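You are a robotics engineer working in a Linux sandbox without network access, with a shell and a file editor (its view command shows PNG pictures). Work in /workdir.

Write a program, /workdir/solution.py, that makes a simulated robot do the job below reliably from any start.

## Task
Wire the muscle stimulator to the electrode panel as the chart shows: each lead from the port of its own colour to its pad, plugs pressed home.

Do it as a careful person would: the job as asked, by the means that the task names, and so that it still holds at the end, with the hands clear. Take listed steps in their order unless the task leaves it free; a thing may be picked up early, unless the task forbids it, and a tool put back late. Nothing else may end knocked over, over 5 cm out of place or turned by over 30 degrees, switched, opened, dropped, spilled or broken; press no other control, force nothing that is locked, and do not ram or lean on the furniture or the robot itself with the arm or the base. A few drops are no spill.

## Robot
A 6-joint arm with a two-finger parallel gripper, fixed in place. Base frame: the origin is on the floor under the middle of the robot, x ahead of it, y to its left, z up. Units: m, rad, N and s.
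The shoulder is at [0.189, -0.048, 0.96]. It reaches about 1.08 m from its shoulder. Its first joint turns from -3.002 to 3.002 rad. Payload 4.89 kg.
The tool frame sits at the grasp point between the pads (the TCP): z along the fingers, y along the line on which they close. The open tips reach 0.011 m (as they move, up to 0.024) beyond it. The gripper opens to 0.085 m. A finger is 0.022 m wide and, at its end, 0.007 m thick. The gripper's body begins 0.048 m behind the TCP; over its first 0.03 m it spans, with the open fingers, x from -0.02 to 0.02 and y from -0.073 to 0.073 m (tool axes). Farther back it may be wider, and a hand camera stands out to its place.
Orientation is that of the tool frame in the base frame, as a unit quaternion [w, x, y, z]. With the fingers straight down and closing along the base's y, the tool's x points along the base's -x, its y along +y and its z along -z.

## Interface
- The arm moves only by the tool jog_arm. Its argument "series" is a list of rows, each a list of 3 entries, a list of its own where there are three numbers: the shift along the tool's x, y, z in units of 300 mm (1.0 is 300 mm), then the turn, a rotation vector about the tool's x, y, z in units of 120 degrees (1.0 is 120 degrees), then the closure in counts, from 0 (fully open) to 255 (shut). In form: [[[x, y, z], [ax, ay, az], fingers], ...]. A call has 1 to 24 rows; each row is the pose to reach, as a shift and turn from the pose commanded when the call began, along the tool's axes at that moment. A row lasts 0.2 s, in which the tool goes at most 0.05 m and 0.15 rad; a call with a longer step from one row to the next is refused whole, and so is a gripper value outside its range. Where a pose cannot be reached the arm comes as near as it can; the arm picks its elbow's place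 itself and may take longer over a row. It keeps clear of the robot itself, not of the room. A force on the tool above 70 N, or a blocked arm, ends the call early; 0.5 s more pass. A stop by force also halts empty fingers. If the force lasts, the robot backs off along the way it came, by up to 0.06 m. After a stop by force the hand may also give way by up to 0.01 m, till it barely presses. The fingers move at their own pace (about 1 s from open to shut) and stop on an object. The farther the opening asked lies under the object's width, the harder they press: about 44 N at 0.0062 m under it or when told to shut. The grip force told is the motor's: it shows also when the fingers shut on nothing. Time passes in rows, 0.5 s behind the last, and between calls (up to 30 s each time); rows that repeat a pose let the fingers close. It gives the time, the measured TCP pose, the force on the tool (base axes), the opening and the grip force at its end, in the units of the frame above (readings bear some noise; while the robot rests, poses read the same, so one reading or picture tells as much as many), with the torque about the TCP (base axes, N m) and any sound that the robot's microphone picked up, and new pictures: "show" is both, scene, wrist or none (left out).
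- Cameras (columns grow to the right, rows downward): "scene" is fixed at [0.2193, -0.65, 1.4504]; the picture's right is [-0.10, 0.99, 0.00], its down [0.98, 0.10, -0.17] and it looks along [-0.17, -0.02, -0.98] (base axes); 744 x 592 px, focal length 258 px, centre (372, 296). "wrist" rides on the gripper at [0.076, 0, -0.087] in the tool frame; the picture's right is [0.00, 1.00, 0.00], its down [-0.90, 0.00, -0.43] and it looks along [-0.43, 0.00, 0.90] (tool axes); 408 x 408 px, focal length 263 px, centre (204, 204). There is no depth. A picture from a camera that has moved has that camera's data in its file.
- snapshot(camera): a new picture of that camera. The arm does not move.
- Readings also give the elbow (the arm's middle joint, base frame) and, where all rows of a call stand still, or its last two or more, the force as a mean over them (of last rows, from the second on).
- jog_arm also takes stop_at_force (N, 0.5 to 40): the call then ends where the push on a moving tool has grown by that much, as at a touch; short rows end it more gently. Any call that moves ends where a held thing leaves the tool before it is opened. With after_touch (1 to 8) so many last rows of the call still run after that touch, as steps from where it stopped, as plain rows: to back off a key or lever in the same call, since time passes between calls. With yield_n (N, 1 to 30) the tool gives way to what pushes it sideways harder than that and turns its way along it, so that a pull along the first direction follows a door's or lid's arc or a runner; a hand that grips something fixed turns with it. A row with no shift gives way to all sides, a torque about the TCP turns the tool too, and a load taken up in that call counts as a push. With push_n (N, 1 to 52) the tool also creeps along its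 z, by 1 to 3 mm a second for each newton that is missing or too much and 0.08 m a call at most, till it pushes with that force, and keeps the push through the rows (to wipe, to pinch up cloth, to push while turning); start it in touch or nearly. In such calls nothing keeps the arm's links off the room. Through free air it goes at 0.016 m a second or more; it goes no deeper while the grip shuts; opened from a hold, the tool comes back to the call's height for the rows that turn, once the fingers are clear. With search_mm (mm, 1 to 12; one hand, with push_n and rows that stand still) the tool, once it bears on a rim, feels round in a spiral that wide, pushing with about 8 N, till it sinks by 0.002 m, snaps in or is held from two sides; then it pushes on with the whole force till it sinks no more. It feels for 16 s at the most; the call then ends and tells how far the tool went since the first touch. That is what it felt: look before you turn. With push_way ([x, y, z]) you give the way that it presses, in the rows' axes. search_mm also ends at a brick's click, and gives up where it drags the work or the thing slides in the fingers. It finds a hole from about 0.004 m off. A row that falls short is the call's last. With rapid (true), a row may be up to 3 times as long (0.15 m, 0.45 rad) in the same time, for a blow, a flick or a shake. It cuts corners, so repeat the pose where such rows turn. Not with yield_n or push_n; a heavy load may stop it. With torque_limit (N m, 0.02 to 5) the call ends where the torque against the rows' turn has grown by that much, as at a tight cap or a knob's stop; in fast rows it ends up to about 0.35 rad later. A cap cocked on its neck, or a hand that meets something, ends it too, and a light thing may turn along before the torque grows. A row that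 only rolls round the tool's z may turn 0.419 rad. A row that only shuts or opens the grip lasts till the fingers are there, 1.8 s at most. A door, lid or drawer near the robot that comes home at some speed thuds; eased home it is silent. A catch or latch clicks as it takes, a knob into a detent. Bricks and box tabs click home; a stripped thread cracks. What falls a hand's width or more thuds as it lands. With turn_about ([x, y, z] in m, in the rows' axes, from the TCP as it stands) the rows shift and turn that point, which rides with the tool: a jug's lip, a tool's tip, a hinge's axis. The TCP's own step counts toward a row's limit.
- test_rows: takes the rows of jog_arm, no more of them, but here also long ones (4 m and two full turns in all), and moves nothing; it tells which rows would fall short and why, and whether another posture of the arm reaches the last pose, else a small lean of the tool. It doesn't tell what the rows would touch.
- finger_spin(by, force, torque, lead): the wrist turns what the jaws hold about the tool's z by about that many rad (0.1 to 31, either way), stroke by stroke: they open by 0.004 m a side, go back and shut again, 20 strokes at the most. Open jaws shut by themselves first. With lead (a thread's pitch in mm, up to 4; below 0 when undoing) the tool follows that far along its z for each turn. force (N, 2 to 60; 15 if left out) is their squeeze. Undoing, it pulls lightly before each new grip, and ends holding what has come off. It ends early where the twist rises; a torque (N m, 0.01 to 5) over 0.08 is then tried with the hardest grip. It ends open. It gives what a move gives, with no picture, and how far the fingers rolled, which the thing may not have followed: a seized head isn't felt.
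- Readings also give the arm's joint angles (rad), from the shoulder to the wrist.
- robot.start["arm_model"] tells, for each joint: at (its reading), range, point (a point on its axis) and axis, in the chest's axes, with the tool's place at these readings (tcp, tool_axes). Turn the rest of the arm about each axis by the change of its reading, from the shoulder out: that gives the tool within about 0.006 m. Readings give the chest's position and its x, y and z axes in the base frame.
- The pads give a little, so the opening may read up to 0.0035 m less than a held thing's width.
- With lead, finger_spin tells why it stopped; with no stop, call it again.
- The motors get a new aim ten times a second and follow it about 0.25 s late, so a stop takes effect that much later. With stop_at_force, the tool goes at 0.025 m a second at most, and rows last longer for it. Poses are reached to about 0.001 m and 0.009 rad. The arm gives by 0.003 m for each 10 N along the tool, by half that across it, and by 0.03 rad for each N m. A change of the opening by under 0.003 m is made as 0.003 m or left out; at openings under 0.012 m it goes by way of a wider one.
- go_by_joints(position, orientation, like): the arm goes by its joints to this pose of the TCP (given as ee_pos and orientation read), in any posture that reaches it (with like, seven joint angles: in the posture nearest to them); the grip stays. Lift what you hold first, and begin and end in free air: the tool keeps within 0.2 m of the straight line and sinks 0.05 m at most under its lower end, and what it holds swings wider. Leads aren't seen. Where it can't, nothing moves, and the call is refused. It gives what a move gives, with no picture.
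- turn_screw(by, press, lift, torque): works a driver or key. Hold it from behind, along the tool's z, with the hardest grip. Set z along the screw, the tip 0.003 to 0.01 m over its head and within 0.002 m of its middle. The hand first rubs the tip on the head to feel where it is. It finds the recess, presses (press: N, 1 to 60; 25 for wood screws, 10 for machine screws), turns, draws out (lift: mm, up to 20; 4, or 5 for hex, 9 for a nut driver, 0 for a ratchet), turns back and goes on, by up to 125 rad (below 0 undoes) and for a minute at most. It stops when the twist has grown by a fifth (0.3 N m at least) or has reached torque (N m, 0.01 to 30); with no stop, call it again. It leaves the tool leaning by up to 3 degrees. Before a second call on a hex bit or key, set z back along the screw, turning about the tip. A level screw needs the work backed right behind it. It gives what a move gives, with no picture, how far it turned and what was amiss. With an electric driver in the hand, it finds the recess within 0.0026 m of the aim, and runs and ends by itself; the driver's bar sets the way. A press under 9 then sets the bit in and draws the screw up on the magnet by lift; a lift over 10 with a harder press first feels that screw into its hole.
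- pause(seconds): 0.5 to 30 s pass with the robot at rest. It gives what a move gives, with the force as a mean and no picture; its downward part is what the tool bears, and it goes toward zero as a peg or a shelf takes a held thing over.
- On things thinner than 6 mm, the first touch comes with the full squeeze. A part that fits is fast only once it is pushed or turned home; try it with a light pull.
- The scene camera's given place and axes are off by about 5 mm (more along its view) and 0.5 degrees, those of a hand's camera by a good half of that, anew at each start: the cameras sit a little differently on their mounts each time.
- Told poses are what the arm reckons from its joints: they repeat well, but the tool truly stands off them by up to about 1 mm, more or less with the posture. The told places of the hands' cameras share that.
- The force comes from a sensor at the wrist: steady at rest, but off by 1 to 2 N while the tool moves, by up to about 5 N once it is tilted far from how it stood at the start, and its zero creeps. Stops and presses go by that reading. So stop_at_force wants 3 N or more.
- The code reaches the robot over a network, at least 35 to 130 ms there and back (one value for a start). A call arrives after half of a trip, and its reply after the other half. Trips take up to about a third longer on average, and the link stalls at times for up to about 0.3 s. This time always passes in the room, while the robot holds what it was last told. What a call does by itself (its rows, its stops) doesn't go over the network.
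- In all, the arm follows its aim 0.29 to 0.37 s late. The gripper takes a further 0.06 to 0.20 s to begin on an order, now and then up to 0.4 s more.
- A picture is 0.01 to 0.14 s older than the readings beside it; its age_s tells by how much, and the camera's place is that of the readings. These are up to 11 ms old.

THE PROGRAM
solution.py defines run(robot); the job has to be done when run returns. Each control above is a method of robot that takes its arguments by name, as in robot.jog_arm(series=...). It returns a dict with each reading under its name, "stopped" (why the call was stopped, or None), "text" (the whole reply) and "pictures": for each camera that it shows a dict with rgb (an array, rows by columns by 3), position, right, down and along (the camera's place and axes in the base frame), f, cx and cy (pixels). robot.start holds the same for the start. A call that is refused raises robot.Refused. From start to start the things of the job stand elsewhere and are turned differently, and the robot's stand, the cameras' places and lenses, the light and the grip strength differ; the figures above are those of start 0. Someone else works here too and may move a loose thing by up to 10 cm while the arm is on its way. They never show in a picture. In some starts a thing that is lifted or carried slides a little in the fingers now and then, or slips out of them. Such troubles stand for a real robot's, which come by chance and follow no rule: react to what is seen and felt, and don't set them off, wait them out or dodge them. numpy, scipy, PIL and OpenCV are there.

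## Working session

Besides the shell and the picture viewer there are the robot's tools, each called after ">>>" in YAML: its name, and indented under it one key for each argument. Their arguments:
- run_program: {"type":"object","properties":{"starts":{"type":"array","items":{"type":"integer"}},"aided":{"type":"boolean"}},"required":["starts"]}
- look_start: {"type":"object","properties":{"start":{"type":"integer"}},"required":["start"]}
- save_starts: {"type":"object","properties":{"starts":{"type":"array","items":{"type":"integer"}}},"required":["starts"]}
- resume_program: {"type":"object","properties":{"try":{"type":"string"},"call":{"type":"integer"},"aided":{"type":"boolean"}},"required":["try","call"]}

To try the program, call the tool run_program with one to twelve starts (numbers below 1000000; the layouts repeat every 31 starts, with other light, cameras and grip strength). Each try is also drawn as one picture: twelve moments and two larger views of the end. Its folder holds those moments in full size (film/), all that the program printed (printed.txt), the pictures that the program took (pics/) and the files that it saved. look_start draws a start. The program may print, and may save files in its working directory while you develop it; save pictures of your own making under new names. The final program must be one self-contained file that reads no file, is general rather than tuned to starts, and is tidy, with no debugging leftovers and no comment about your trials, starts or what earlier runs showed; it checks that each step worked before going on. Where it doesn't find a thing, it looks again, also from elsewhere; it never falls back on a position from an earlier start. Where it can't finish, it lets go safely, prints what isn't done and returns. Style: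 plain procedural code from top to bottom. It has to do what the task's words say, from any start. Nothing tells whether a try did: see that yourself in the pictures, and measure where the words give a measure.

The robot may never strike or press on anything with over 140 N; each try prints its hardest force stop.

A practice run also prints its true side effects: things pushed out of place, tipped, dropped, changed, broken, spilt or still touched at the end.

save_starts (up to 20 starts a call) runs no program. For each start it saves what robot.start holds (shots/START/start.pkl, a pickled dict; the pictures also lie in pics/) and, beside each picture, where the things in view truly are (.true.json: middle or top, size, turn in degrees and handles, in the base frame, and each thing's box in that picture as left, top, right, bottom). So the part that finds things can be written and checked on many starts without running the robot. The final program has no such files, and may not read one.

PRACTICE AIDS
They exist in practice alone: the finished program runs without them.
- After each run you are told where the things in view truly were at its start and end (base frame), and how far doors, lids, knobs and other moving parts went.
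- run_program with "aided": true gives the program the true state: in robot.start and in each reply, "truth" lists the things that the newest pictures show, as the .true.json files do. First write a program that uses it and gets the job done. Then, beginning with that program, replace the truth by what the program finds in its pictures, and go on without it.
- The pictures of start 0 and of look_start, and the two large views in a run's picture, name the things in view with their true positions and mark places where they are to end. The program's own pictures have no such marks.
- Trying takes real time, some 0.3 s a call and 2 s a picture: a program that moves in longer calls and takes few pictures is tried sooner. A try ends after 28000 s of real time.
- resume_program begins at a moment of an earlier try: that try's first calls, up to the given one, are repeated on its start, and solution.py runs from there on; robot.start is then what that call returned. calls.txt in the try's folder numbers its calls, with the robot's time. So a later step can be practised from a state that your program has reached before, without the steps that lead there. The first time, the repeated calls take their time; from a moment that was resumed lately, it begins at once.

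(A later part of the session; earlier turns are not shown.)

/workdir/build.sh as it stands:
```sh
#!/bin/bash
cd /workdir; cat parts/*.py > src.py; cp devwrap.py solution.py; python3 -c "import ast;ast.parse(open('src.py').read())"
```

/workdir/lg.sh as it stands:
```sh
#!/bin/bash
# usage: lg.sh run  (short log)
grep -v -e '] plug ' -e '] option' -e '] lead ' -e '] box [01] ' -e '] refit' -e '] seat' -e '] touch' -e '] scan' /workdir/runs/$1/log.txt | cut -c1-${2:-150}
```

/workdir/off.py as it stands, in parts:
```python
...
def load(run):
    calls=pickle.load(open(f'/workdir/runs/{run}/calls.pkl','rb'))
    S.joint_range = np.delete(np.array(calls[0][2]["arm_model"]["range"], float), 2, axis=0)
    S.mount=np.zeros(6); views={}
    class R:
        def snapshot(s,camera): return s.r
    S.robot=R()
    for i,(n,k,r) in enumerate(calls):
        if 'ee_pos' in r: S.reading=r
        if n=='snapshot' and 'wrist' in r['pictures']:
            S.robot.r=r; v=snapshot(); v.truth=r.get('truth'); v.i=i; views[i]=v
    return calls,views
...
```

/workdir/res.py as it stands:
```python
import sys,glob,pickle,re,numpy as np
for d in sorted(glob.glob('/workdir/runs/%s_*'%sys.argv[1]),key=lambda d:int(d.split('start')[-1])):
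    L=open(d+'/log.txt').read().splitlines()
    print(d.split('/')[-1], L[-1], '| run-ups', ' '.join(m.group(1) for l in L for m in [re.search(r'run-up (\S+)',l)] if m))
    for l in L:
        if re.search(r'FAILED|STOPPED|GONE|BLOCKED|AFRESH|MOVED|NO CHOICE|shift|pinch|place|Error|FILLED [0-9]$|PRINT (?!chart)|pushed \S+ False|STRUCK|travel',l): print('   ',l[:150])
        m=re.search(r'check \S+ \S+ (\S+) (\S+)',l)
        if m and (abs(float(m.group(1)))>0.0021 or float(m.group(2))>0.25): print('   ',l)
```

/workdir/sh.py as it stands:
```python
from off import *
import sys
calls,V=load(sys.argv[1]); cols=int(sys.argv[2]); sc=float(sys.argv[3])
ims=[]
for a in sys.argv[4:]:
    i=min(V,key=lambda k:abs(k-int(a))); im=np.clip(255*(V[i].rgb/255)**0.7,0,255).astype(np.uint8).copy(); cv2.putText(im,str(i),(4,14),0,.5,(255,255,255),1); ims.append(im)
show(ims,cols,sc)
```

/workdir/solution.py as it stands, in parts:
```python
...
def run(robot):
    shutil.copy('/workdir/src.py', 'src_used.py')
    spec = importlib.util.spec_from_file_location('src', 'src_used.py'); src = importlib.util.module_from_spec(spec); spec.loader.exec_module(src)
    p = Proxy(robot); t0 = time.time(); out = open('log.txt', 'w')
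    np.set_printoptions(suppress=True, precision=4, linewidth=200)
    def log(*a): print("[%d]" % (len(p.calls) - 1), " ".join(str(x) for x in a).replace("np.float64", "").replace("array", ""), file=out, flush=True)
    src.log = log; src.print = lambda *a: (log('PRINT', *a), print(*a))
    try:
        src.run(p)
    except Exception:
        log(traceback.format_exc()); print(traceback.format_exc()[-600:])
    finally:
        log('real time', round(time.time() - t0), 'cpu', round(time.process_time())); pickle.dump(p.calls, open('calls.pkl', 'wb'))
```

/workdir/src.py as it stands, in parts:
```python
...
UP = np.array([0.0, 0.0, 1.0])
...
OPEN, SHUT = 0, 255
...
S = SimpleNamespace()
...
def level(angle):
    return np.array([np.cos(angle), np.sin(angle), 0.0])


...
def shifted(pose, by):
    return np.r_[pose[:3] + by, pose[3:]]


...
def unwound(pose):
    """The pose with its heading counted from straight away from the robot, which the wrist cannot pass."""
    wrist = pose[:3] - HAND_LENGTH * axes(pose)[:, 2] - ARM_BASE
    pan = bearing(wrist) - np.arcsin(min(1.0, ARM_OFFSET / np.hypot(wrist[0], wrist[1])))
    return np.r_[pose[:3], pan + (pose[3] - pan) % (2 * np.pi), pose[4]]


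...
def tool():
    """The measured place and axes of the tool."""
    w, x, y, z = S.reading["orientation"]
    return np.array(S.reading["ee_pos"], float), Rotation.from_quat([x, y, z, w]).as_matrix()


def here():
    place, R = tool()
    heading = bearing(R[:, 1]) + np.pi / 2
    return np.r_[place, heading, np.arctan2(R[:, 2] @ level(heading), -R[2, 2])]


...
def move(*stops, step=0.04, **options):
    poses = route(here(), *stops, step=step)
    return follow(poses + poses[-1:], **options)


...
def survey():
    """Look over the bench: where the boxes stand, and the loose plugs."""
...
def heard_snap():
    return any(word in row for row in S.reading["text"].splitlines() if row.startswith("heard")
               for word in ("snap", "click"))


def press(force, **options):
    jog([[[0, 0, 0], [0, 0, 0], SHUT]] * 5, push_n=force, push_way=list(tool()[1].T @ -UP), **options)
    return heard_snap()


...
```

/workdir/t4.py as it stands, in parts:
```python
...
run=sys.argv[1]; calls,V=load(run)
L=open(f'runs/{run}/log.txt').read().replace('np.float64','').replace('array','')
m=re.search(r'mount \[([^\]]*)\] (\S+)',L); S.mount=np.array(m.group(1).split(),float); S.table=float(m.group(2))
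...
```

>>> run_program:
  starts: [0,28,5,10]
  aided: true

```text
start 0: the program ran to its end; ended at 347 s after 161 calls; force stops 0; side effects: none; picture: runs/011_start0/film.png
truly, at the start (base frame, m): blue lead middle [0.328, -0.389, 0.743]; blue plug middle [0.359, -0.169, 0.747], turned -127.0 degrees; blue plug middle [0.275, -0.608, 0.747], turned -154.0 degrees; yellow lead middle [0.349, -0.573, 0.743]; yellow plug middle [0.282, -0.351, 0.747], turned -90.0 degrees; yellow plug middle [0.403, -0.798, 0.747], turned -19.0 degrees; green lead middle [0.318, -0.471, 0.745]; green plug middle [0.31, -0.241, 0.747], turned -51.0 degrees; green plug middle [0.341, -0.701, 0.747], turned -57.0 degrees; orange lead middle [0.394, -0.477, 0.743]; orange plug middle [0.393, -0.245, 0.747], turned -108.0 degrees; orange plug middle [0.395, -0.708, 0.747], turned -93.0 degrees; red lead middle [0.435, -0.485, 0.743]; red plug middle [0.435, -0.253, 0.747], turned -98.0 degrees; red plug middle [0.435, -0.717, 0.747], turned -106.0 degrees
truly, at the end (base frame, m): blue lead middle [0.328, -0.389, 0.743]; blue plug middle [0.359, -0.169, 0.747], turned -107.0 degrees; blue plug middle [0.275, -0.608, 0.747], turned -150.0 degrees; yellow lead middle [0.349, -0.573, 0.743]; yellow plug middle [0.403, -0.798, 0.747], turned 3.0 degrees; green lead middle [0.318, -0.471, 0.745]; green plug middle [0.31, -0.241, 0.747], turned -76.0 degrees; green plug middle [0.341, -0.701, 0.747], turned -54.0 degrees; orange lead middle [0.543, -0.614, 0.8]; orange plug middle [0.54, -0.441, 0.799], turned 1.0 degrees; orange plug middle [0.588, -0.737, 0.78], turned -23.0 degrees; red lead middle [0.435, -0.485, 0.743]; red plug middle [0.435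, -0.717, 0.747], turned -106.0 degrees; back electrode panel middle [0.54, -0.639, 0.756], turned -96.0 degrees; green mailer left inner wall middle [0.391, -0.886, 0.741], turned to 0.0 degrees (shut 90.0, open 0.0); wiring chart middle [0.765, -0.556, 0.873], turned -95.0 degrees
truly, parts that move: green mailer left inner wall turns from 90 (shut) to 0 (open) degrees: 0 at the start, 0 to 0 on the way, 0 at the end
chart: port 1 to pad D, port 2 to pad C, port 3 to pad A, port 4 to pad E, port 5 to pad B

start 28: the program ran to its end; ended at 553 s after 321 calls; force stops 0; side effects: none; picture: runs/011_start28/film.png
truly, at the start (base frame, m): blue lead middle [0.679, -0.308, 0.743]; blue plug middle [0.911, -0.319, 0.747], turned -91.0 degrees; blue plug middle [0.448, -0.297, 0.747], turned 98.0 degrees; yellow lead middle [0.598, -0.317, 0.744]; yellow plug middle [0.83, -0.303, 0.747], turned -168.0 degrees; yellow plug middle [0.367, -0.324, 0.747], turned 122.0 degrees; green lead middle [0.6, -0.355, 0.743]; green plug middle [0.832, -0.355, 0.747], turned -154.0 degrees; green plug middle [0.368, -0.355, 0.747], turned 169.0 degrees; orange lead middle [0.526, -0.441, 0.744]; orange plug middle [0.753, -0.401, 0.747], turned 140.0 degrees; orange plug middle [0.299, -0.449, 0.747], turned -125.0 degrees; red lead middle [0.64, -0.432, 0.743]; red plug middle [0.871, -0.432, 0.747], turned -119.0 degrees; red plug middle [0.41, -0.418, 0.747], turned -97.0 degrees; back electrode panel middle [0.463, -0.561, 0.756], turned -173.0 degrees
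truly, at the end (base frame, m): blue lead middle [0.529, -0.558, 0.856]; blue plug middle [0.687, -0.496, 0.799], turned -84.0 degrees; blue plug middle [0.372, -0.539, 0.787], turned 96.0 degrees; yellow lead middle [0.622, -0.589, 0.82]; yellow plug middle [0.731, -0.497, 0.799], turned -85.0 degrees; yellow plug middle [0.543, -0.583, 0.786], turned 108.0 degrees; green lead middle [0.666, -0.508, 0.82]; green plug middle [0.819, -0.499, 0.799], turned -85.0 degrees; green plug middle [0.536, -0.521, 0.786], turned 94.0 degrees; orange lead middle [0.537, -0.602, 0.834]; orange plug middle [0.643, -0.495, 0.799], turned -84.0 degrees; orange plug middle [0.38, -0.602, 0.786], turned 96.0 degrees; red lead middle [0.618, -0.572, 0.851]; red plug middle [0.775, -0.498, 0.799], turned -85.0 degrees; red plug middle [0.458, -0.562, 0.786], turned 94.0 degrees; back electrode panel middle [0.463, -0.561, 0.756], turned -173.0 degrees
truly, parts that move: green mailer left inner wall turns from 90 (shut) to 0 (open) degrees: 0 at the start, 0 to 0 on the way, 0 at the end
chart: port 1 to pad D, port 2 to pad C, port 3 to pad A, port 4 to pad E, port 5 to pad B

start 5: the program ran to its end; ended at 655 s after 371 calls; force stops 0; side effects: none; picture: runs/011_start5/film.png
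truly, at the start (base frame, m): blue lead middle [0.682, -0.367, 0.744]; blue plug middle [0.909, -0.412, 0.747], turned -172.0 degrees; blue plug middle [0.455, -0.324, 0.747], turned 149.0 degrees; yellow lead middle [0.535, -0.38, 0.744]; yellow plug middle [0.766, -0.373, 0.747], turned -162.0 degrees; yellow plug middle [0.304, -0.371, 0.747], turned 105.0 degrees; green lead middle [0.677, -0.371, 0.743]; green plug middle [0.905, -0.331, 0.747], turned -165.0 degrees; green plug middle [0.45, -0.409, 0.747], turned -162.0 degrees; orange lead middle [0.608, -0.417, 0.743]; orange plug middle [0.839, -0.41, 0.747], turned 30.0 degrees; orange plug middle [0.376, -0.427, 0.747], turned 23.0 degrees; red lead middle [0.643, -0.458, 0.743]; red plug middle [0.874, -0.451, 0.747], turned 174.0 degrees; red plug middle [0.411, -0.466, 0.747], turned 166.0 degrees
truly, at the end (base frame, m): blue lead middle [0.526, -0.592, 0.852]; blue plug middle [0.7, -0.581, 0.799], turned -97.0 degrees; blue plug middle [0.373, -0.535, 0.786], turned 84.0 degrees; yellow lead middle [0.623, -0.663, 0.852]; yellow plug middle [0.743, -0.588, 0.799], turned -98.0 degrees; yellow plug middle [0.535, -0.602, 0.786], turned 82.0 degrees; green lead middle [0.66, -0.589, 0.839]; green plug middle [0.83, -0.603, 0.799], turned -96.0 degrees; green plug middle [0.537, -0.54, 0.786], turned -7.0 degrees; orange lead middle [0.538, -0.589, 0.854]; orange plug middle [0.37, -0.596, 0.787], turned -115.0 degrees; orange plug middle [0.656, -0.574, 0.799], turned 83.0 degrees; red lead middle [0.611, -0.62, 0.851]; red plug middle [0.786, -0.596, 0.799], turned -96.0 degrees; red plug middle [0.454, -0.568, 0.786], turned 69.0 degrees; back electrode panel middle [0.459, -0.568, 0.756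], turned 178.0 degrees
truly, parts that move: green mailer left inner wall turns from 90 (shut) to 0 (open) degrees: 0 at the start, 0 to 0 on the way, 0 at the end
chart: port 1 to pad D, port 2 to pad C, port 3 to pad A, port 4 to pad E, port 5 to pad B

start 10: the program ran to its end; ended at 115 s after 36 calls; force stops 0; side effects: none; picture: runs/011_start10/film.png
truly, at the start (base frame, m): blue lead middle [0.544, -0.285, 0.743]; blue plug middle [0.776, -0.284, 0.747], turned -158.0 degrees; blue plug middle [0.313, -0.285, 0.747], turned 159.0 degrees; yellow lead middle [0.683, -0.328, 0.743]; yellow plug middle [0.914, -0.325, 0.747], turned 161.0 degrees; yellow plug middle [0.451, -0.332, 0.747], turned 179.0 degrees; green lead middle [0.611, -0.359, 0.743]; green plug middle [0.843, -0.361, 0.747], turned -150.0 degrees; green plug middle [0.379, -0.358, 0.747], turned 167.0 degrees; orange lead middle [0.677, -0.436, 0.744]; orange plug middle [0.902, -0.488, 0.747], turned 172.0 degrees; orange plug middle [0.449, -0.402, 0.747], turned 160.0 degrees; red lead middle [0.601, -0.413, 0.743]; red plug middle [0.819, -0.426, 0.747], turned -158.0 degrees; red plug middle [0.382, -0.427, 0.747], turned -133.0 degrees; back electrode panel middle [0.453, -0.526, 0.756], turned 176.0 degrees
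truly, at the end (base frame, m): blue lead middle [0.544, -0.285, 0.743]; blue plug middle [0.776, -0.284, 0.747], turned -158.0 degrees; blue plug middle [0.313, -0.285, 0.747], turned 159.0 degrees; yellow lead middle [0.683, -0.328, 0.743]; yellow plug middle [0.914, -0.325, 0.747], turned 161.0 degrees; yellow plug middle [0.451, -0.332, 0.747], turned 179.0 degrees; green lead middle [0.611, -0.359, 0.743]; green plug middle [0.843, -0.361, 0.747], turned -150.0 degrees; green plug middle [0.379, -0.358, 0.747], turned 167.0 degrees; orange lead middle [0.677, -0.436, 0.744]; orange plug middle [0.449, -0.402, 0.747], turned 160.0 degrees; red lead middle [0.601, -0.413, 0.743]; red plug middle [0.819, -0.426, 0.747], turned -158.0 degrees; red plug middle [0.382, -0.427, 0.747], turned -133.0 degrees
truly, parts that move: green mailer left lid wing turns from 90 (shut) to 0 (open) degrees: 0 at the start, 0 to 0 on the way, 0 at the end; green mailer lid turns from 90 (shut) to 0 (open) degrees: -0 at the start, -0 to -0 on the way, -0 at the end; green mailer back wall turns from 90 (shut) to 0 (open) degrees: -0 at the start, -0 to -0 on the way, -0 at the end; green mailer left inner wall turns from 90 (shut) to 0 (open) degrees: 0 at the start, 0 to 0 on the way, 0 at the end; green mailer left wall top turns from 90 (shut) to 0 (open) degrees: 0 at the start, 0 to 0 on the way, 0 at the end; green mailer left outer wall turns from 90 (shut) to 0 (open) degrees: -0 at the start, -0 to -0 on the way, -0 at the end; green mailer left front ear turns from 90 (shut) to 0 (open) degrees: -0 at the start, -0 to -0 on the way, -0 at the end
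Traceback (most recent call last):
  File "solution.py", line 20, in run
    src.run(p)
    ~~~~~~~^^^
  File "/workdir/runs/011_start10/src_used.py", line 1258, in run
    wire()
    ~~~~^^
  File "/workdir/runs/011_start10/src_used.py", line 1221, in wire
    S.boxes = search_boxes()
              ~~~~~~~~~~~~^^
  File "/workdir/runs/011_start10/src_used.py", line 371, in search_boxes
    raise GiveUp("the stimulator and the panel were not both found")
src.GiveUp: the stimulator and the panel were not both found
```

```bash
cd /workdir; python3 res.py 011; grep scan runs/011_start10/log.txt | head -20; ./lg.sh 011_start0 | sed -n 3,32p
```

```text
011_start0 [161] real time 359 cpu 21 | run-ups 0.0 0.0 0.035 0.06 0.0
    [70] pushed -0.0045 False -0.08 stopped in row 5: it sank and bears agai 0.0136
    [73] AFRESH 0.0136
    [82] pushed 0.003 False -0.01  0.0136
    [85] AFRESH 0.0139
    [94] pushed -0.001 False -0.01  0.0136
    [97] AFRESH 0.0136
    [99] FAILED
    [132] pushed 0.0048 False -0.01  0.0136
    [135] AFRESH 0.0
    [136] FAILED
    [147] shift None
    [156] shift None
    [161] FILLED 1
011_start5 [371] real time 542 cpu 51 | run-ups 0.0 0.0 0.0 0.0 0.0 0.0 0.0 0.0 0.0 0.0
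    [55] shift namespace(lean=0.01, gap=(0.032960079923851845), skew=2.941592653589793, lift=0.0052, price=(7.742605398636776))
    [65] place [ 0.0617  0.014  -0.0005  0.      0.    ]
    [94] pushed 0.0048 False -0.02  0.0136
    [97] AFRESH 0.0141
    [109] travel 1.1 1
    [194] travel 1.8 3
    [245] travel 1.3 1
    [258] FAILED
    [267] travel 1.4 3
    [280] FAILED
    [289] travel 1.4 3
    [318] travel 1.2 3
    [321] travel 4.8 3
    [369] check (0, 0) 0.0035 0.18
    [369] check (0, 1) 0.003 0.11
    [369] check (0, 3) 0.003 0.19
    [371] check (1, 3) 0.003 0.19
    [371] check (1, 2) 0.003 0.09
    [371] check (1, 1) 0.0005 0.26
011_start10 [36] real time 72 cpu 23 | run-ups 
011_start28 [321] real time 479 cpu 37 | run-ups 0.0 0.0 0.0 0.0 0.0 0.0 0.0 0.0 0.0 0.0
    [132] travel 2.6 3
    [177] pushed 0.0034 False -0.04  0.0136
    [180] AFRESH 0.0139
    [192] shift None
    [192] pinch 7.2 [ 0.8194 -0.4298  0.7676 -0.464   0.6   ]
    [199] pinched [ 0.     -0.0007  0.0004 -0.0002 -0.0036] 0.002
    [200] place [-0.034   0.0367 -0.      0.      0.    ]
    [296] travel 1.8 3
    [319] check (0, 0) 0.0035 0.18
    [319] check (0, 1) 0.0025 0.13
    [319] check (0, 2) 0.0055 0.2
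    [319] check (0, 3) 0.0025 0.13
    [321] check (1, 4) -0.001 0.27
[2] scan stimulator 0.69 [ 0.742 -0.518  0.785] 3.07
[2] scan panel 0.94 [ 0.459 -0.53   0.772] 9.36
[4] scan stimulator 0.31 [-0.199 -1.121  0.695] 1.17
[4] scan panel 0.54 [ 0.292 -0.522  0.772] 3.07
[7] scan stimulator 0.64 [ 0.745 -0.52   0.775] 9.33
[7] scan panel 0.38 [ 0.626 -0.529  0.762] 0.1
[12] scan stimulator 0.26 [ 1.045 -0.152  0.795] 6.24
[12] scan panel 0.28 [1.223 0.136 0.812] 4.73
[14] scan stimulator 0.15 [0.781 0.323 0.835] 0.52
[14] scan panel 0.16 [0.957 0.389 0.742] 2.18
[20] scan stimulator 0.16 [0.318 0.367 0.695] 2.97
[20] scan panel 0.21 [0.431 0.778 0.842] 0.32
[23] scan stimulator 0.33 [ 0.478 -0.845  0.815] 8.03
[23] scan panel 0.92 [ 0.458 -0.53   0.772] 9.36
[26] scan stimulator 0.4 [ 0.409 -0.278  0.735] -0.0
[26] scan panel 0.82 [ 0.46  -0.524  0.772] 9.36
[30] scan stimulator 0.12 [1.023 0.262 0.785] 1.8
[30] scan panel 0.34 [ 0.789 -0.12   0.812] 7.85
[32] scan stimulator 0.18 [0.7   0.159 0.785] 3.59
[32] scan panel 0.32 [0.832 0.562 0.782] 2.21
[29] CHOICE 4 (0, 4) (0.785, (0.027), 0.0, 0.0052, (1.5))
[38] gap 0.0136 43.5 [-1.2, -1.2, 0.9]
[39] approach -6.5 turn -0.0 run-up 0.0 2
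[42] hover [-0.0003  0.0001  0.    ] slide 0.0015 0.17 [-0.0042  0.      0.0276]
[46] pushed -0.0008 True -0.12 stopped in row 5: it sank and bears agai 0.0136
[53] CHOICE 4 (1, 1) (0.785, (0.03), -0.1, 0.0052, (3.0))
[62] gap 0.0136 43.9 [1.0, 0.2, -0.7]
[63] approach 0.3 turn -0.0 run-up 0.0 2
[66] hover [-0.0007 -0.0001  0.    ] slide 0.0015 0.14 [-0.0042  0.      0.0274]
[70] pushed -0.0045 False -0.08 stopped in row 5: it sank and bears agai 0.0136
[73] AFRESH 0.0136
[75] approach 2.9 turn -0.0 run-up 0.035 2
[77] hover [-0.0004  0.0002  0.    ] slide -0.009 0.27 [-0.0094  0.      0.0206]
[79] swept [ 0.0198 -0.0005 -0.0003 -0.0059 -0.0005] [-0.1, 1.7, 2.3] None
[82] pushed 0.003 False -0.01  0.0136
[85] AFRESH 0.0139
[87] approach 5.0 turn -0.0 run-up 0.06 2
[89] hover [-0.0006 -0.      0.    ] slide -0.005 0.23 [-0.0065  0.      0.0235]
[91] swept [ 0.0282  0.0008  0.0002  0.0007 -0.0049] [0.2, 1.9, 2.0] None
[94] pushed -0.001 False -0.01  0.0136
[97] AFRESH 0.0136
[99] FAILED
[113] CHOICE 4 (1, 1) (0.785, (0.027), 0.0, 0.0052, (1.5))
[123] gap 0.016 43.3 [1.8, 0.5, -0.1]
[124] approach 0.5 turn -0.0 run-up 0.0 2
[128] hover [-0.0023 -0.0007  0.    ] slide 0.002 0.3 [-0.0047  0.      0.0282]
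[132] pushed 0.0048 False -0.01  0.0136
[135] AFRESH 0.0
[136] FAILED
[147] CHOICE 4 (1, 1) None
```

```bash
cd /workdir && cat > tr.py <<'E'
from off import *
import sys
run,a,b,col=sys.argv[1],int(sys.argv[2]),int(sys.argv[3]),sys.argv[4]
calls,V=load(run)
for i in range(a,b+1):
    n,k,r=calls[i]
    if 'ee_pos' in r: S.reading=r
    elif i>a: pass
    place,R=tool(); ts=[t for t in r.get('truth',[]) if col+' plug' in t['name']]
    t=min(ts,key=lambda t:np.linalg.norm(np.array(t['centre'])-place)) if ts else None
    print(i,n[:4],{x:(y if x!='series' else len(y)) for x,y in k.items() if x not in('push_way','camera')},here().round(3),'F',r.get('force'),'gap',r.get('finger_gap'),t and (t['centre'],t.get('tilt'),((np.array(t['centre'])-place)@R*1000).round(0)),[l for l in r['text'].splitlines() if l.startswith('heard')],(r.get('stopped') or '')[:50])
E
python3 tr.py 011_start0 61 99 orange; python3 sh.py 011_start0 4 0.95 56 59 66 77 89 108 120 128
```

```text
61 jog_ {'series': 2, 'stop_at_force': 6} [ 0.394 -0.703  0.769 -1.541  0.886] F [1.4, 0.3, -0.8] gap 0.0296 ([0.396, -0.721, 0.747], 90, array([-5., -1., 28.])) [] 
62 jog_ {'series': 1} [ 0.395 -0.703  0.769 -1.541  0.886] F [1.0, 0.2, -0.7] gap 0.0136 ([0.395, -0.722, 0.747], 90, array([-5.,  0., 29.])) [] 
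63 jog_ {'series': 4} [ 0.395 -0.703  0.828 -1.54   0.886] F [1.8, -0.2, -2.1] gap 0.0136 ([0.395, -0.722, 0.807], 90, array([-4.,  0., 29.])) [] 
64 jog_ {'series': 20} [ 0.493 -0.728  0.868  3.156 -0.788] F [-0.4, 1.4, 1.5] gap 0.0136 ([0.516, -0.728, 0.851], 6, array([-4., -1., 28.])) [] 
65 jog_ {'series': 4} [ 0.543 -0.728  0.856  3.147 -0.788] F [0.0, 2.1, 1.8] gap 0.0136 ([0.566, -0.728, 0.84], 6, array([-5., -0., 28.])) [] 
66 snap {} [ 0.543 -0.728  0.856  3.147 -0.788] F None gap None ([0.566, -0.728, 0.84], 6, array([-5., -0., 28.])) [] 
67 jog_ {'series': 3} [ 0.543 -0.727  0.818  3.147 -0.789] F [0.3, 0.9, 2.5] gap 0.0136 ([0.566, -0.728, 0.802], 6, array([-5., -1., 28.])) [] 
68 jog_ {'series': 3} [ 0.543 -0.727  0.816  3.156 -0.78 ] F [0.6, 1.7, 2.5] gap 0.0136 ([0.566, -0.727, 0.8], 5, array([-5., -0., 28.])) [] 
69 jog_ {'series': 2, 'stop_at_force': 4} [ 0.543 -0.728  0.812  3.156 -0.788] F [0.4, 1.3, 2.6] gap 0.0136 ([0.566, -0.728, 0.796], 6, array([-5., -0., 28.])) [] stopped in row 2: the force on the tool changed by
70 jog_ {'series': 5, 'push_n': 26, 'search_mm': 5} [ 0.535 -0.733  0.796  3.228 -0.87 ] F [0.7, 1.4, 6.1] gap 0.0136 ([0.563, -0.731, 0.788], 55, array([-13.,  -0.,  27.])) [] stopped in row 5: it sank and bears again, or is h
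71 jog_ {'series': 1} [ 0.535 -0.734  0.795  3.225 -0.863] F [1.6, 0.1, 5.4] gap 0.0252 ([0.562, -0.73, 0.787], 55, array([-12.,   1.,  26.])) [] 
72 jog_ {'series': 2, 'stop_at_force': 8} [ 0.545 -0.728  0.805  3.152 -0.789] F [0.7, 1.3, 1.4] gap 0.0252 ([0.564, -0.731, 0.787], 54, array([-1., -3., 26.])) [] 
73 jog_ {'series': 1} [ 0.544 -0.728  0.805  3.152 -0.788] F [0.9, 1.6, 1.6] gap 0.0136 ([0.564, -0.728, 0.787], 55, array([-1., -0., 27.])) [] 
74 jog_ {'series': 5, 'push_n': 33} [ 0.54  -0.729  0.796  3.156 -0.804] F [-8.8, 4.6, 23.3] gap 0.0136 ([0.56, -0.729, 0.782], 77, array([-3., -1., 24.])) [] 
75 jog_ {'series': 6} [ 0.515 -0.728  0.826  3.154 -0.786] F [1.0, 1.9, 2.1] gap 0.0136 ([0.535, -0.728, 0.811], 76, array([-4., -0., 25.])) [] 
76 jog_ {'series': 4} [ 0.509 -0.728  0.858  3.154 -0.786] F [-0.3, 1.9, 2.0] gap 0.0136 ([0.529, -0.728, 0.843], 76, array([-3., -1., 25.])) [] 
77 snap {} [ 0.509 -0.728  0.858  3.154 -0.786] F None gap None ([0.529, -0.728, 0.843], 76, array([-3., -1., 25.])) [] 
78 jog_ {'series': 4} [ 0.509 -0.728  0.809  3.147 -0.786] F [0.3, 1.6, 2.5] gap 0.0136 ([0.529, -0.728, 0.794], 76, array([-3., -0., 25.])) [] 
79 jog_ {'series': 3, 'stop_at_force': 10} [ 0.564 -0.728  0.807  3.145 -0.786] F [-0.1, 1.7, 2.3] gap 0.0136 ([0.583, -0.728, 0.792], 76, array([-3., -0., 24.])) [] 
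80 jog_ {'series': 3} [ 0.544 -0.727  0.808  3.155 -0.786] F [1.0, 1.6, 2.4] gap 0.0136 ([0.563, -0.727, 0.793], 76, array([-3., -0., 24.])) [] 
81 jog_ {'series': 2, 'stop_at_force': 4} [ 0.544 -0.728  0.797  3.156 -0.788] F [1.8, 1.6, 3.9] gap 0.0136 ([0.563, -0.728, 0.782], 76, array([-3., -1., 24.])) [] stopped in row 2: the force on the tool changed by
82 jog_ {'series': 5, 'push_n': 26, 'search_mm': 5} [ 0.543 -0.722  0.796  3.188 -0.793] F [-6.3, 0.2, 11.7] gap 0.0136 ([0.562, -0.722, 0.782], 77, array([-3., -1., 24.])) [] 
83 jog_ {'series': 1} [ 0.543 -0.722  0.796  3.188 -0.795] F [0.3, 1.0, 2.7] gap 0.0252 ([0.563, -0.724, 0.782], 75, array([-4., -3., 24.])) [] 
84 jog_ {'series': 2, 'stop_at_force': 8} [ 0.548 -0.726  0.801  3.152 -0.778] F [-0.1, 1.7, 2.2] gap 0.0252 ([0.564, -0.724, 0.783], 69, array([ 1.,  1., 24.])) [] 
85 jog_ {'series': 1} [ 0.548 -0.726  0.801  3.152 -0.778] F [0.6, 1.2, 2.3] gap 0.0139 ([0.565, -0.726, 0.783], 75, array([ 1., -1., 25.])) [] 
86 jog_ {'series': 5, 'push_n': 33} [ 0.546 -0.726  0.796  3.156 -0.801] F [-4.6, 6.4, 30.8] gap 0.0136 ([0.563, -0.727, 0.78], 85, array([-0., -1., 23.])) [] 
87 jog_ {'series': 6} [ 0.519 -0.725  0.821  3.152 -0.778] F [0.3, 1.4, 2.4] gap 0.0136 ([0.536, -0.726, 0.805], 84, array([-1., -1., 24.])) [] 
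88 jog_ {'series': 5} [ 0.484 -0.728  0.859  3.151 -0.78 ] F [1.2, 1.8, 1.9] gap 0.0136 ([0.501, -0.729, 0.842], 84, array([ 0., -1., 24.])) [] 
89 snap {} [ 0.484 -0.728  0.859  3.151 -0.78 ] F None gap None ([0.501, -0.729, 0.842], 84, array([ 0., -1., 24.])) [] 
90 jog_ {'series': 4} [ 0.484 -0.729  0.814  3.151 -0.789] F [0.7, 1.5, 3.3] gap 0.0136 ([0.501, -0.729, 0.797], 85, array([-0., -0., 24.])) [] 
91 jog_ {'series': 4, 'stop_at_force': 10} [ 0.572 -0.727  0.812  3.152 -0.79 ] F [0.2, 1.9, 2.0] gap 0.0136 ([0.589, -0.727, 0.795], 85, array([ 0., -0., 24.])) [] 
92 jog_ {'series': 4} [ 0.544 -0.727  0.812  3.151 -0.78 ] F [1.2, 1.0, 2.1] gap 0.0136 ([0.561, -0.728, 0.795], 84, array([-0., -1., 24.])) [] 
93 jog_ {'series': 2, 'stop_at_force': 4} [ 0.544 -0.728  0.798  3.152 -0.788] F [0.4, 2.0, 2.0] gap 0.0136 ([0.561, -0.728, 0.782], 85, array([-1., -0., 24.])) [] 
94 jog_ {'series': 5, 'push_n': 26, 'search_mm': 5} [ 0.542 -0.733  0.796  3.133 -0.799] F [9.8, -3.1, 10.5] gap 0.0136 ([0.56, -0.734, 0.78], 86, array([-1., -1., 24.])) [] 
95 jog_ {'series': 1} [ 0.542 -0.733  0.796  3.133 -0.799] F [0.7, 1.6, 2.5] gap 0.0252 ([0.56, -0.736, 0.781], 83, array([-1., -3., 23.])) [] 
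96 jog_ {'series': 2, 'stop_at_force': 8} [ 0.541 -0.726  0.801  3.153 -0.773] F [0.5, 0.8, 1.4] gap 0.0252 ([0.56, -0.733, 0.782], 79, array([-0., -7., 27.])) [] 
97 jog_ {'series': 1} [ 0.541 -0.726  0.802  3.154 -0.775] F [0.7, 0.9, 2.0] gap 0.0136 ([0.56, -0.726, 0.781], 79, array([ 1., -0., 28.])) [] 
98 jog_ {'series': 5, 'push_n': 33} [ 0.539 -0.726  0.796  3.157 -0.792] F [-5.5, 9.8, 32.4] gap 0.0136 ([0.559, -0.726, 0.779], 91, array([-1., -0., 26.])) [] 
99 jog_ {'series': 6} [ 0.512 -0.726  0.821  3.154 -0.773] F [0.9, 1.5, 2.3] gap 0.0136 ([0.531, -0.726, 0.803], 89, array([-1., -0., 27.])) [] 
```

View /workdir/v/a.png

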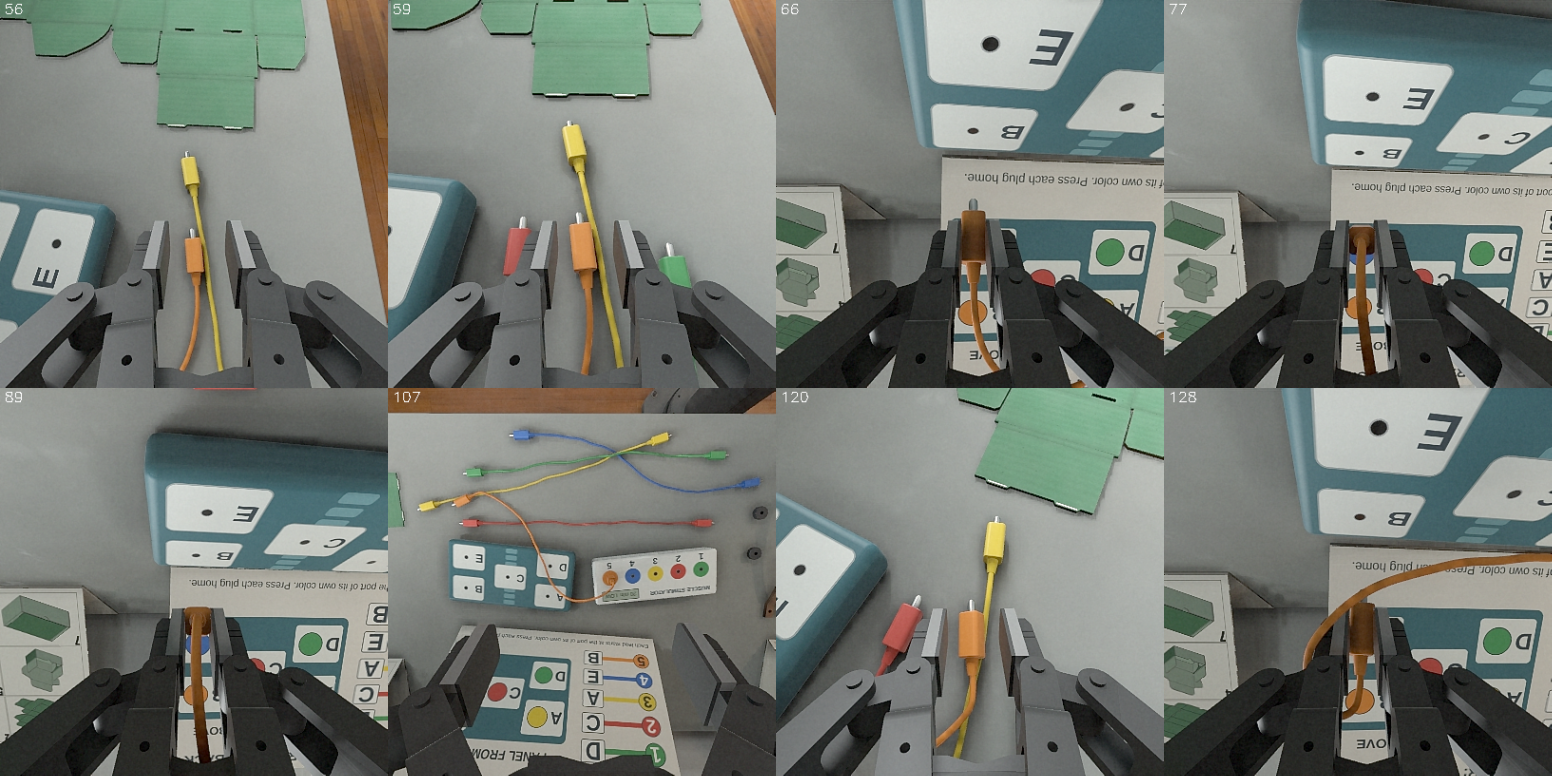

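```bash
cd /workdir && cat > devwrap.py <<'E'
import sys, os, pickle, time, shutil, traceback, importlib.util
import numpy as np
class Proxy:
    def __init__(s, robot):
        s._r = robot; s.start = robot.start; s.Refused = robot.Refused; s.calls = [('start', {}, s._slim(robot.start))]
    def _slim(s, r):
        r = dict(r); r['text'] = r.get('text', '').split('truth:')[0]; return r
    def __getattr__(s, name):
        def call(**k):
            r = getattr(s._r, name)(**k); s.calls.append((name, k, s._slim(r))); return r
        return call
def run(robot):
    shutil.copy('/workdir/src.py', 'src_used.py')
    spec = importlib.util.spec_from_file_location('src', 'src_used.py'); src = importlib.util.module_from_spec(spec); spec.loader.exec_module(src)
    p = Proxy(robot); t0 = time.time(); out = open('log.txt', 'w')
    np.set_printoptions(suppress=True, precision=4, linewidth=200)
    def log(*a): print("[%d]" % (len(p.calls) - 1), " ".join(str(x) for x in a).replace("np.float64", "").replace("array", ""), file=out, flush=True)
    src.log = log; src.print = lambda *a: (log('PRINT', *a), print(*a) if not str(a[0]).startswith('chart') else 0)
    states = {}; survey = src.survey
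    def saved_survey(*a, **k):
        states[len(p.calls) - 1] = pickle.dumps({k: v for k, v in vars(src.S).items() if k not in ('robot', 'reading')})
        return survey(*a, **k)
    src.survey = saved_survey
    def restore(run, call):
        st = pickle.load(open(f'/workdir/runs/{run}/states.pkl', 'rb')); vars(src.S).update(pickle.loads(st[max(k for k in st if k <= call)]))
        src.S.robot = p; src.S.reading = robot.start
        for b, kind in zip(src.S.boxes, (src.STIMULATOR, src.PANEL)): b.kind = kind
    src.restore = restore
    try:
        if os.path.exists('/workdir/exp_on.py'):
            src.robot = p; exec(open('/workdir/exp_on.py').read(), vars(src))
        else:
            src.run(p)
    except Exception:
        log(traceback.format_exc()); print(traceback.format_exc()[-400:])
    finally:
        log('real time', round(time.time() - t0), 'cpu', round(time.process_time())); pickle.dump(p.calls, open('calls.pkl', 'wb')); pickle.dump(states, open('states.pkl', 'wb'))
E
cat > exp_on.py <<'E'
S.robot=robot; S.reading=robot.start; S.grip=SHUT
S.joint_range=np.delete(np.array(pickle_range:=__import__('pickle').load(open('/workdir/runs/011_start0/calls.pkl','rb'))[0][2]["arm_model"]["range"],float),2,axis=0)
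def tp():
    t=min((t for t in S.reading['truth'] if 'orange plug' in t['name']),key=lambda t:np.linalg.norm(np.array(t['centre'])-tool()[0])); return t['centre'],t['tilt']
base=here(); base[2]=0.8155
for off in (0,-0.003,-0.006,0.0015,0.003):
    a=shifted(base,off*level(base[3]))
    move(shifted(here(),0.004*UP),a,a,step=0.02)
    t0=S.reading['clock']
    press(14)
    log('probe',off,here()-unwound(a),S.reading['force'],tp(),round(S.reading['clock']-t0,1),heard_snap())
    if here()[2]<0.8075: break
log(press(28),here()-unwound(a),S.reading['force'],tp())
log(press(28),here()-unwound(a),S.reading['force'],tp())
E
./build.sh; sed -n 64,69p runs/011_start0/calls.txt | cut -c1-120
python3 - <<'E'
import glob,re,pickle,numpy as np
out=[]
for d in glob.glob('/workdir/runs/009_*')+glob.glob('/workdir/runs/01[01]_*'):
    calls=pickle.load(open(d+'/calls.pkl','rb')); L=open(d+'/log.txt').read().replace('np.float64','')
    ms=list(re.finditer(r'\[(\d+)\] refit \[([^\]]*)\] (\S+) (\S+) (\S+) (\S+)',L))
    for m0,m in zip(ms,ms[1:]):
        if int(m.group(1))-int(m0.group(1))!=3: continue
        c=np.array(m.group(2).split(),float); ts=[t for t in calls[int(m.group(1))][2]['truth'] if 'plug' in t['name']]
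        t=min(ts,key=lambda t:np.linalg.norm(np.array(t['centre'])-c)); e=c-t['centre']; y=float(m.group(3))
        out.append((round(np.degrees(float(m.group(4)))),t['tilt']-90,round(1000*(e[0]*np.cos(y)+e[1]*np.sin(y)),1),round(e[2]*1000,1)))
print(len(out),[o for o in out if abs(o[0])>1 or abs(o[1])>1]); o=np.array(out); print(o.mean(0),o.std(0))
E
```

```text
64 113.9 s jog_arm
65 115.5 s jog_arm
66 115.6 s snapshot
67 117.1 s jog_arm
68 118.5 s jog_arm
69 119.8 s jog_arm
65 [(2, 0, np.float64(-1.1), np.float64(0.0)), (-3, 0, np.float64(-1.1), np.float64(0.4)), (-4, 0, np.float64(-1.4), np.float64(0.7)), (-2, 0, np.float64(-1.1), np.float64(0.5)), (-2, 0, np.float64(-0.9), np.float64(0.9)), (-1, -2, np.float64(-1.5), np.float64(-0.1)), (-4, -4, np.float64(-0.9), np.float64(-0.5)), (-13, -14, np.float64(-1.3), np.float64(-0.3)), (-15, -15, np.float64(-1.4), np.float64(0.1)), (-13, -15, np.float64(-1.2), np.float64(0.8)), (-2, 0, np.float64(-0.2), np.float64(1.2)), (-5, 0, np.float64(0.2), np.float64(1.7)), (4, -2, np.float64(-0.7), np.float64(-1.0)), (-3, 0, np.float64(-0.3), np.float64(0.7)), (2, 0, np.float64(-0.7), np.float64(0.7)), (-1, -7, np.float64(0.2), np.float64(-2.8)), (-5, -7, np.float64(-0.4), np.float64(-2.1)), (-2, 0, np.float64(-0.8), np.float64(0.4)), (-3, 0, np.float64(-1.4), np.float64(1.2)), (6, 0, np.float64(-1.2), np.float64(1.1)), (0, -2, np.float64(0.5), np.float64(-2.3)), (5, 0, np.float64(0.1), np.float64(1.8)), (-2, 0, np.float64(-0.3), np.float64(0.2)), (-2, 0, np.float64(-1.3), np.float64(1.1)), (2, 0, np.float64(-0.7), np.float64(-0.3)), (-3, 0, np.float64(-0.8), np.float64(-0.3)), (-2, 0, np.float64(0.8), np.float64(0.1)), (-2, 0, np.float64(0.1), np.float64(0.6)), (3, 0, np.float64(-0.8), np.float64(-0.3)), (-2, 0, np.float64(-0.9), np.float64(-0.4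))]
[-1.12307692 -1.06153846 -0.42        0.06923077] [3.40365275 3.28107357 0.70780267 0.86681079]
```

>>> resume_program:
  try: "011_start0"
  call: 65
  aided: true

```text
start 0: the program ran to its end; ended at 137 s after 12 calls; force stops 0; side effects: stim orange lead b is still touched; picture: runs/012_start0/film.png
truly, at the start (base frame, m): blue lead middle [0.328, -0.389, 0.743]; blue plug middle [0.359, -0.169, 0.747], turned -127.0 degrees; blue plug middle [0.275, -0.608, 0.747], turned -154.0 degrees; yellow lead middle [0.349, -0.573, 0.743]; yellow plug middle [0.282, -0.351, 0.747], turned -90.0 degrees; yellow plug middle [0.403, -0.798, 0.747], turned -19.0 degrees; green lead middle [0.318, -0.471, 0.745]; green plug middle [0.31, -0.241, 0.747], turned -51.0 degrees; green plug middle [0.341, -0.701, 0.747], turned -57.0 degrees; orange lead middle [0.394, -0.477, 0.743]; orange plug middle [0.393, -0.245, 0.747], turned -108.0 degrees; orange plug middle [0.395, -0.708, 0.747], turned -93.0 degrees; red lead middle [0.435, -0.485, 0.743]; red plug middle [0.435, -0.253, 0.747], turned -98.0 degrees; red plug middle [0.435, -0.717, 0.747], turned -106.0 degrees
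truly, at the end (base frame, m): blue lead middle [0.328, -0.389, 0.743]; blue plug middle [0.359, -0.169, 0.747], turned -107.0 degrees; yellow lead middle [0.349, -0.573, 0.743]; yellow plug middle [0.282, -0.351, 0.747], turned -116.0 degrees; green lead middle [0.318, -0.471, 0.745]; green plug middle [0.31, -0.241, 0.747], turned -76.0 degrees; green plug middle [0.341, -0.701, 0.747], turned -54.0 degrees; orange lead middle [0.601, -0.587, 0.862]; orange plug middle [0.54, -0.441, 0.799], turned 2.0 degrees; orange plug middle [0.563, -0.728, 0.786], turned -180.0 degrees; red lead middle [0.435, -0.485, 0.743]; red plug middle [0.435, -0.253, 0.747], turned -98.0 degrees; back electrode panel middle [0.541, -0.638, 0.756], turned -96.0 degrees; green mailer left inner wall middle [0.391, -0.886, 0.741], turned to 0.0 degrees (shut 90.0, open 0.0); green mailer left wall top middle [0.391, -0.92, 0.741], turned to 0.0 degrees (shut 90.0, open 0.0); green mailer left back ear middle [0.478, -0.965, 0.741], turned to 0.0 degrees (shut 90.0, open 0.0)
truly, parts that move: green mailer left inner wall turns from 90 (shut) to 0 (open) degrees: 0 at the start, 0 to 0 on the way, 0 at the end; green mailer left wall top turns from 90 (shut) to 0 (open) degrees: 0 at the start, 0 to 0 on the way, 0 at the end; green mailer left back ear turns from 90 (shut) to 0 (open) degrees: 0 at the start, 0 to 0 on the way, 0 at the end
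```

```bash
cd /workdir && cat runs/012_start0/log.txt | cut -c1-200
```

```text
[2] probe 0 [ 0.     -0.0001 -0.0042  0.0034 -0.0089] [-0.2, 2.9, 14.0] ([0.566, -0.728, 0.796], 6) 1.7 False
[4] probe -0.003 [-0.0015 -0.0001 -0.0041 -0.0034 -0.0018] [-2.0, 1.8, 14.3] ([0.568, -0.729, 0.796], 6) 1.8 False
[6] probe -0.006 [-0.0009 -0.0005 -0.0039 -0.0037  0.0026] [-4.0, 1.7, 14.2] ([0.571, -0.729, 0.795], 0) 1.8 False
[8] probe 0.0015 [ 0.0032  0.0006 -0.0039  0.0071 -0.0037] [2.2, 3.1, 13.3] ([0.567, -0.727, 0.796], 2) 1.8 False
[10] probe 0.003 [ 0.0008  0.0002 -0.0082  0.0011  0.    ] [4.4, 2.5, 12.3] ([0.563, -0.728, 0.791], 1) 1.8 False
[11] True [ 0.0005  0.0004 -0.0135  0.004  -0.0089] [4.1, 5.8, 26.8] ([0.563, -0.728, 0.786], 2)
[12] False [ 0.0005  0.0003 -0.0135  0.004  -0.0081] [2.2, 6.2, 27.3] ([0.563, -0.728, 0.786], 2)
[12] real time 23 cpu 0
```

```bash
cd /workdir && python3 - <<'E'
import glob,pickle,numpy as np,re
for d in sorted(glob.glob('/workdir/runs/01[01]_*')):
    calls=pickle.load(open(d+'/calls.pkl','rb')); seen={}
    for c in calls:
        for t in c[2].get('truth') or []:
            if any(w in t['name'] for w in('chart','stimulator','panel','card','sheet')): seen.setdefault(t['name'],t)
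    print(d[-11:],[(k[:12],t['centre'],t['size'],t.get('yaw'),t.get('tilt'),t.get('foot_top_z')) for k,t in seen.items()])
    print('   box scores',[m.group(1) for m in re.finditer(r'\] box 1 \(?([\w.]+)',open(d+'/log.txt').read())][-5:],[m.group(1) for m in re.finditer(r'\] box 0 \(?([\w.]+)',open(d+'/log.txt').read())][-5:])
E
```

```text
/010_start0 [('muscle stimu', [0.539, -0.353, 0.762], [0.24, 0.09, 0.045], -84.0, 0, [0.74, 0.785]), ('back electro', [0.541, -0.638, 0.756], [0.25, 0.125, 0.032], -96.0, 0, [0.74, 0.772])]
   box scores ['0.82', '0.81', '0.73', '0.73', '0.73'] ['0.78', '0.71', '0.71', '0.72', '0.69']
010_start24 [('back electro', [0.52, -0.545, 0.756], [0.25, 0.125, 0.032], -172.0, 0, [0.74, 0.772]), ('muscle stimu', [0.792, -0.511, 0.762], [0.24, 0.09, 0.045], 176.0, 0, [0.74, 0.785])]
   box scores ['0.87', '0.83', '0.81', '0.78', '0.79'] ['0.8', '0.79', '0.76', '0.77', '0.72']
/011_start0 [('muscle stimu', [0.539, -0.353, 0.762], [0.24, 0.09, 0.045], -84.0, 0, [0.74, 0.785]), ('back electro', [0.541, -0.638, 0.756], [0.25, 0.125, 0.032], -96.0, 0, [0.74, 0.772])]
   box scores ['0.94', '0.91', '0.91', '0.88', '0.87'] ['0.92', '0.89', '0.9', '0.89', '0.89']
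011_start10 [('back electro', [0.453, -0.526, 0.756], [0.25, 0.125, 0.032], 176.0, 0, [0.74, 0.772])]
   box scores [] []
011_start28 [('back electro', [0.463, -0.561, 0.756], [0.25, 0.125, 0.032], -173.0, 0, [0.74, 0.772]), ('muscle stimu', [0.731, -0.505, 0.762], [0.24, 0.09, 0.045], 179.0, 0, [0.74, 0.785]), ('wiring chart', [0.575, -0.774, 0.873], [0.42, 0.193, 0.265], 179.0, 0, [0.74, 1.005])]
   box scores ['0.84', '0.84', '0.84', '0.82', '0.82'] ['0.89', '0.89', '0.85', '0.86', '0.82']
/011_start5 [('back electro', [0.459, -0.568, 0.756], [0.25, 0.125, 0.032], 178.0, 0, [0.74, 0.772]), ('muscle stimu', [0.742, -0.596, 0.762], [0.24, 0.09, 0.045], 171.0, 0, [0.74, 0.785]), ('wiring chart', [0.631, -0.798, 0.873], [0.42, 0.193, 0.265], -178.0, 0, [0.74, 1.005])]
   box scores ['0.81', '0.81', '0.82', '0.8', '0.8'] ['0.75', '0.74', '0.75', '0.75', '0.72']
```

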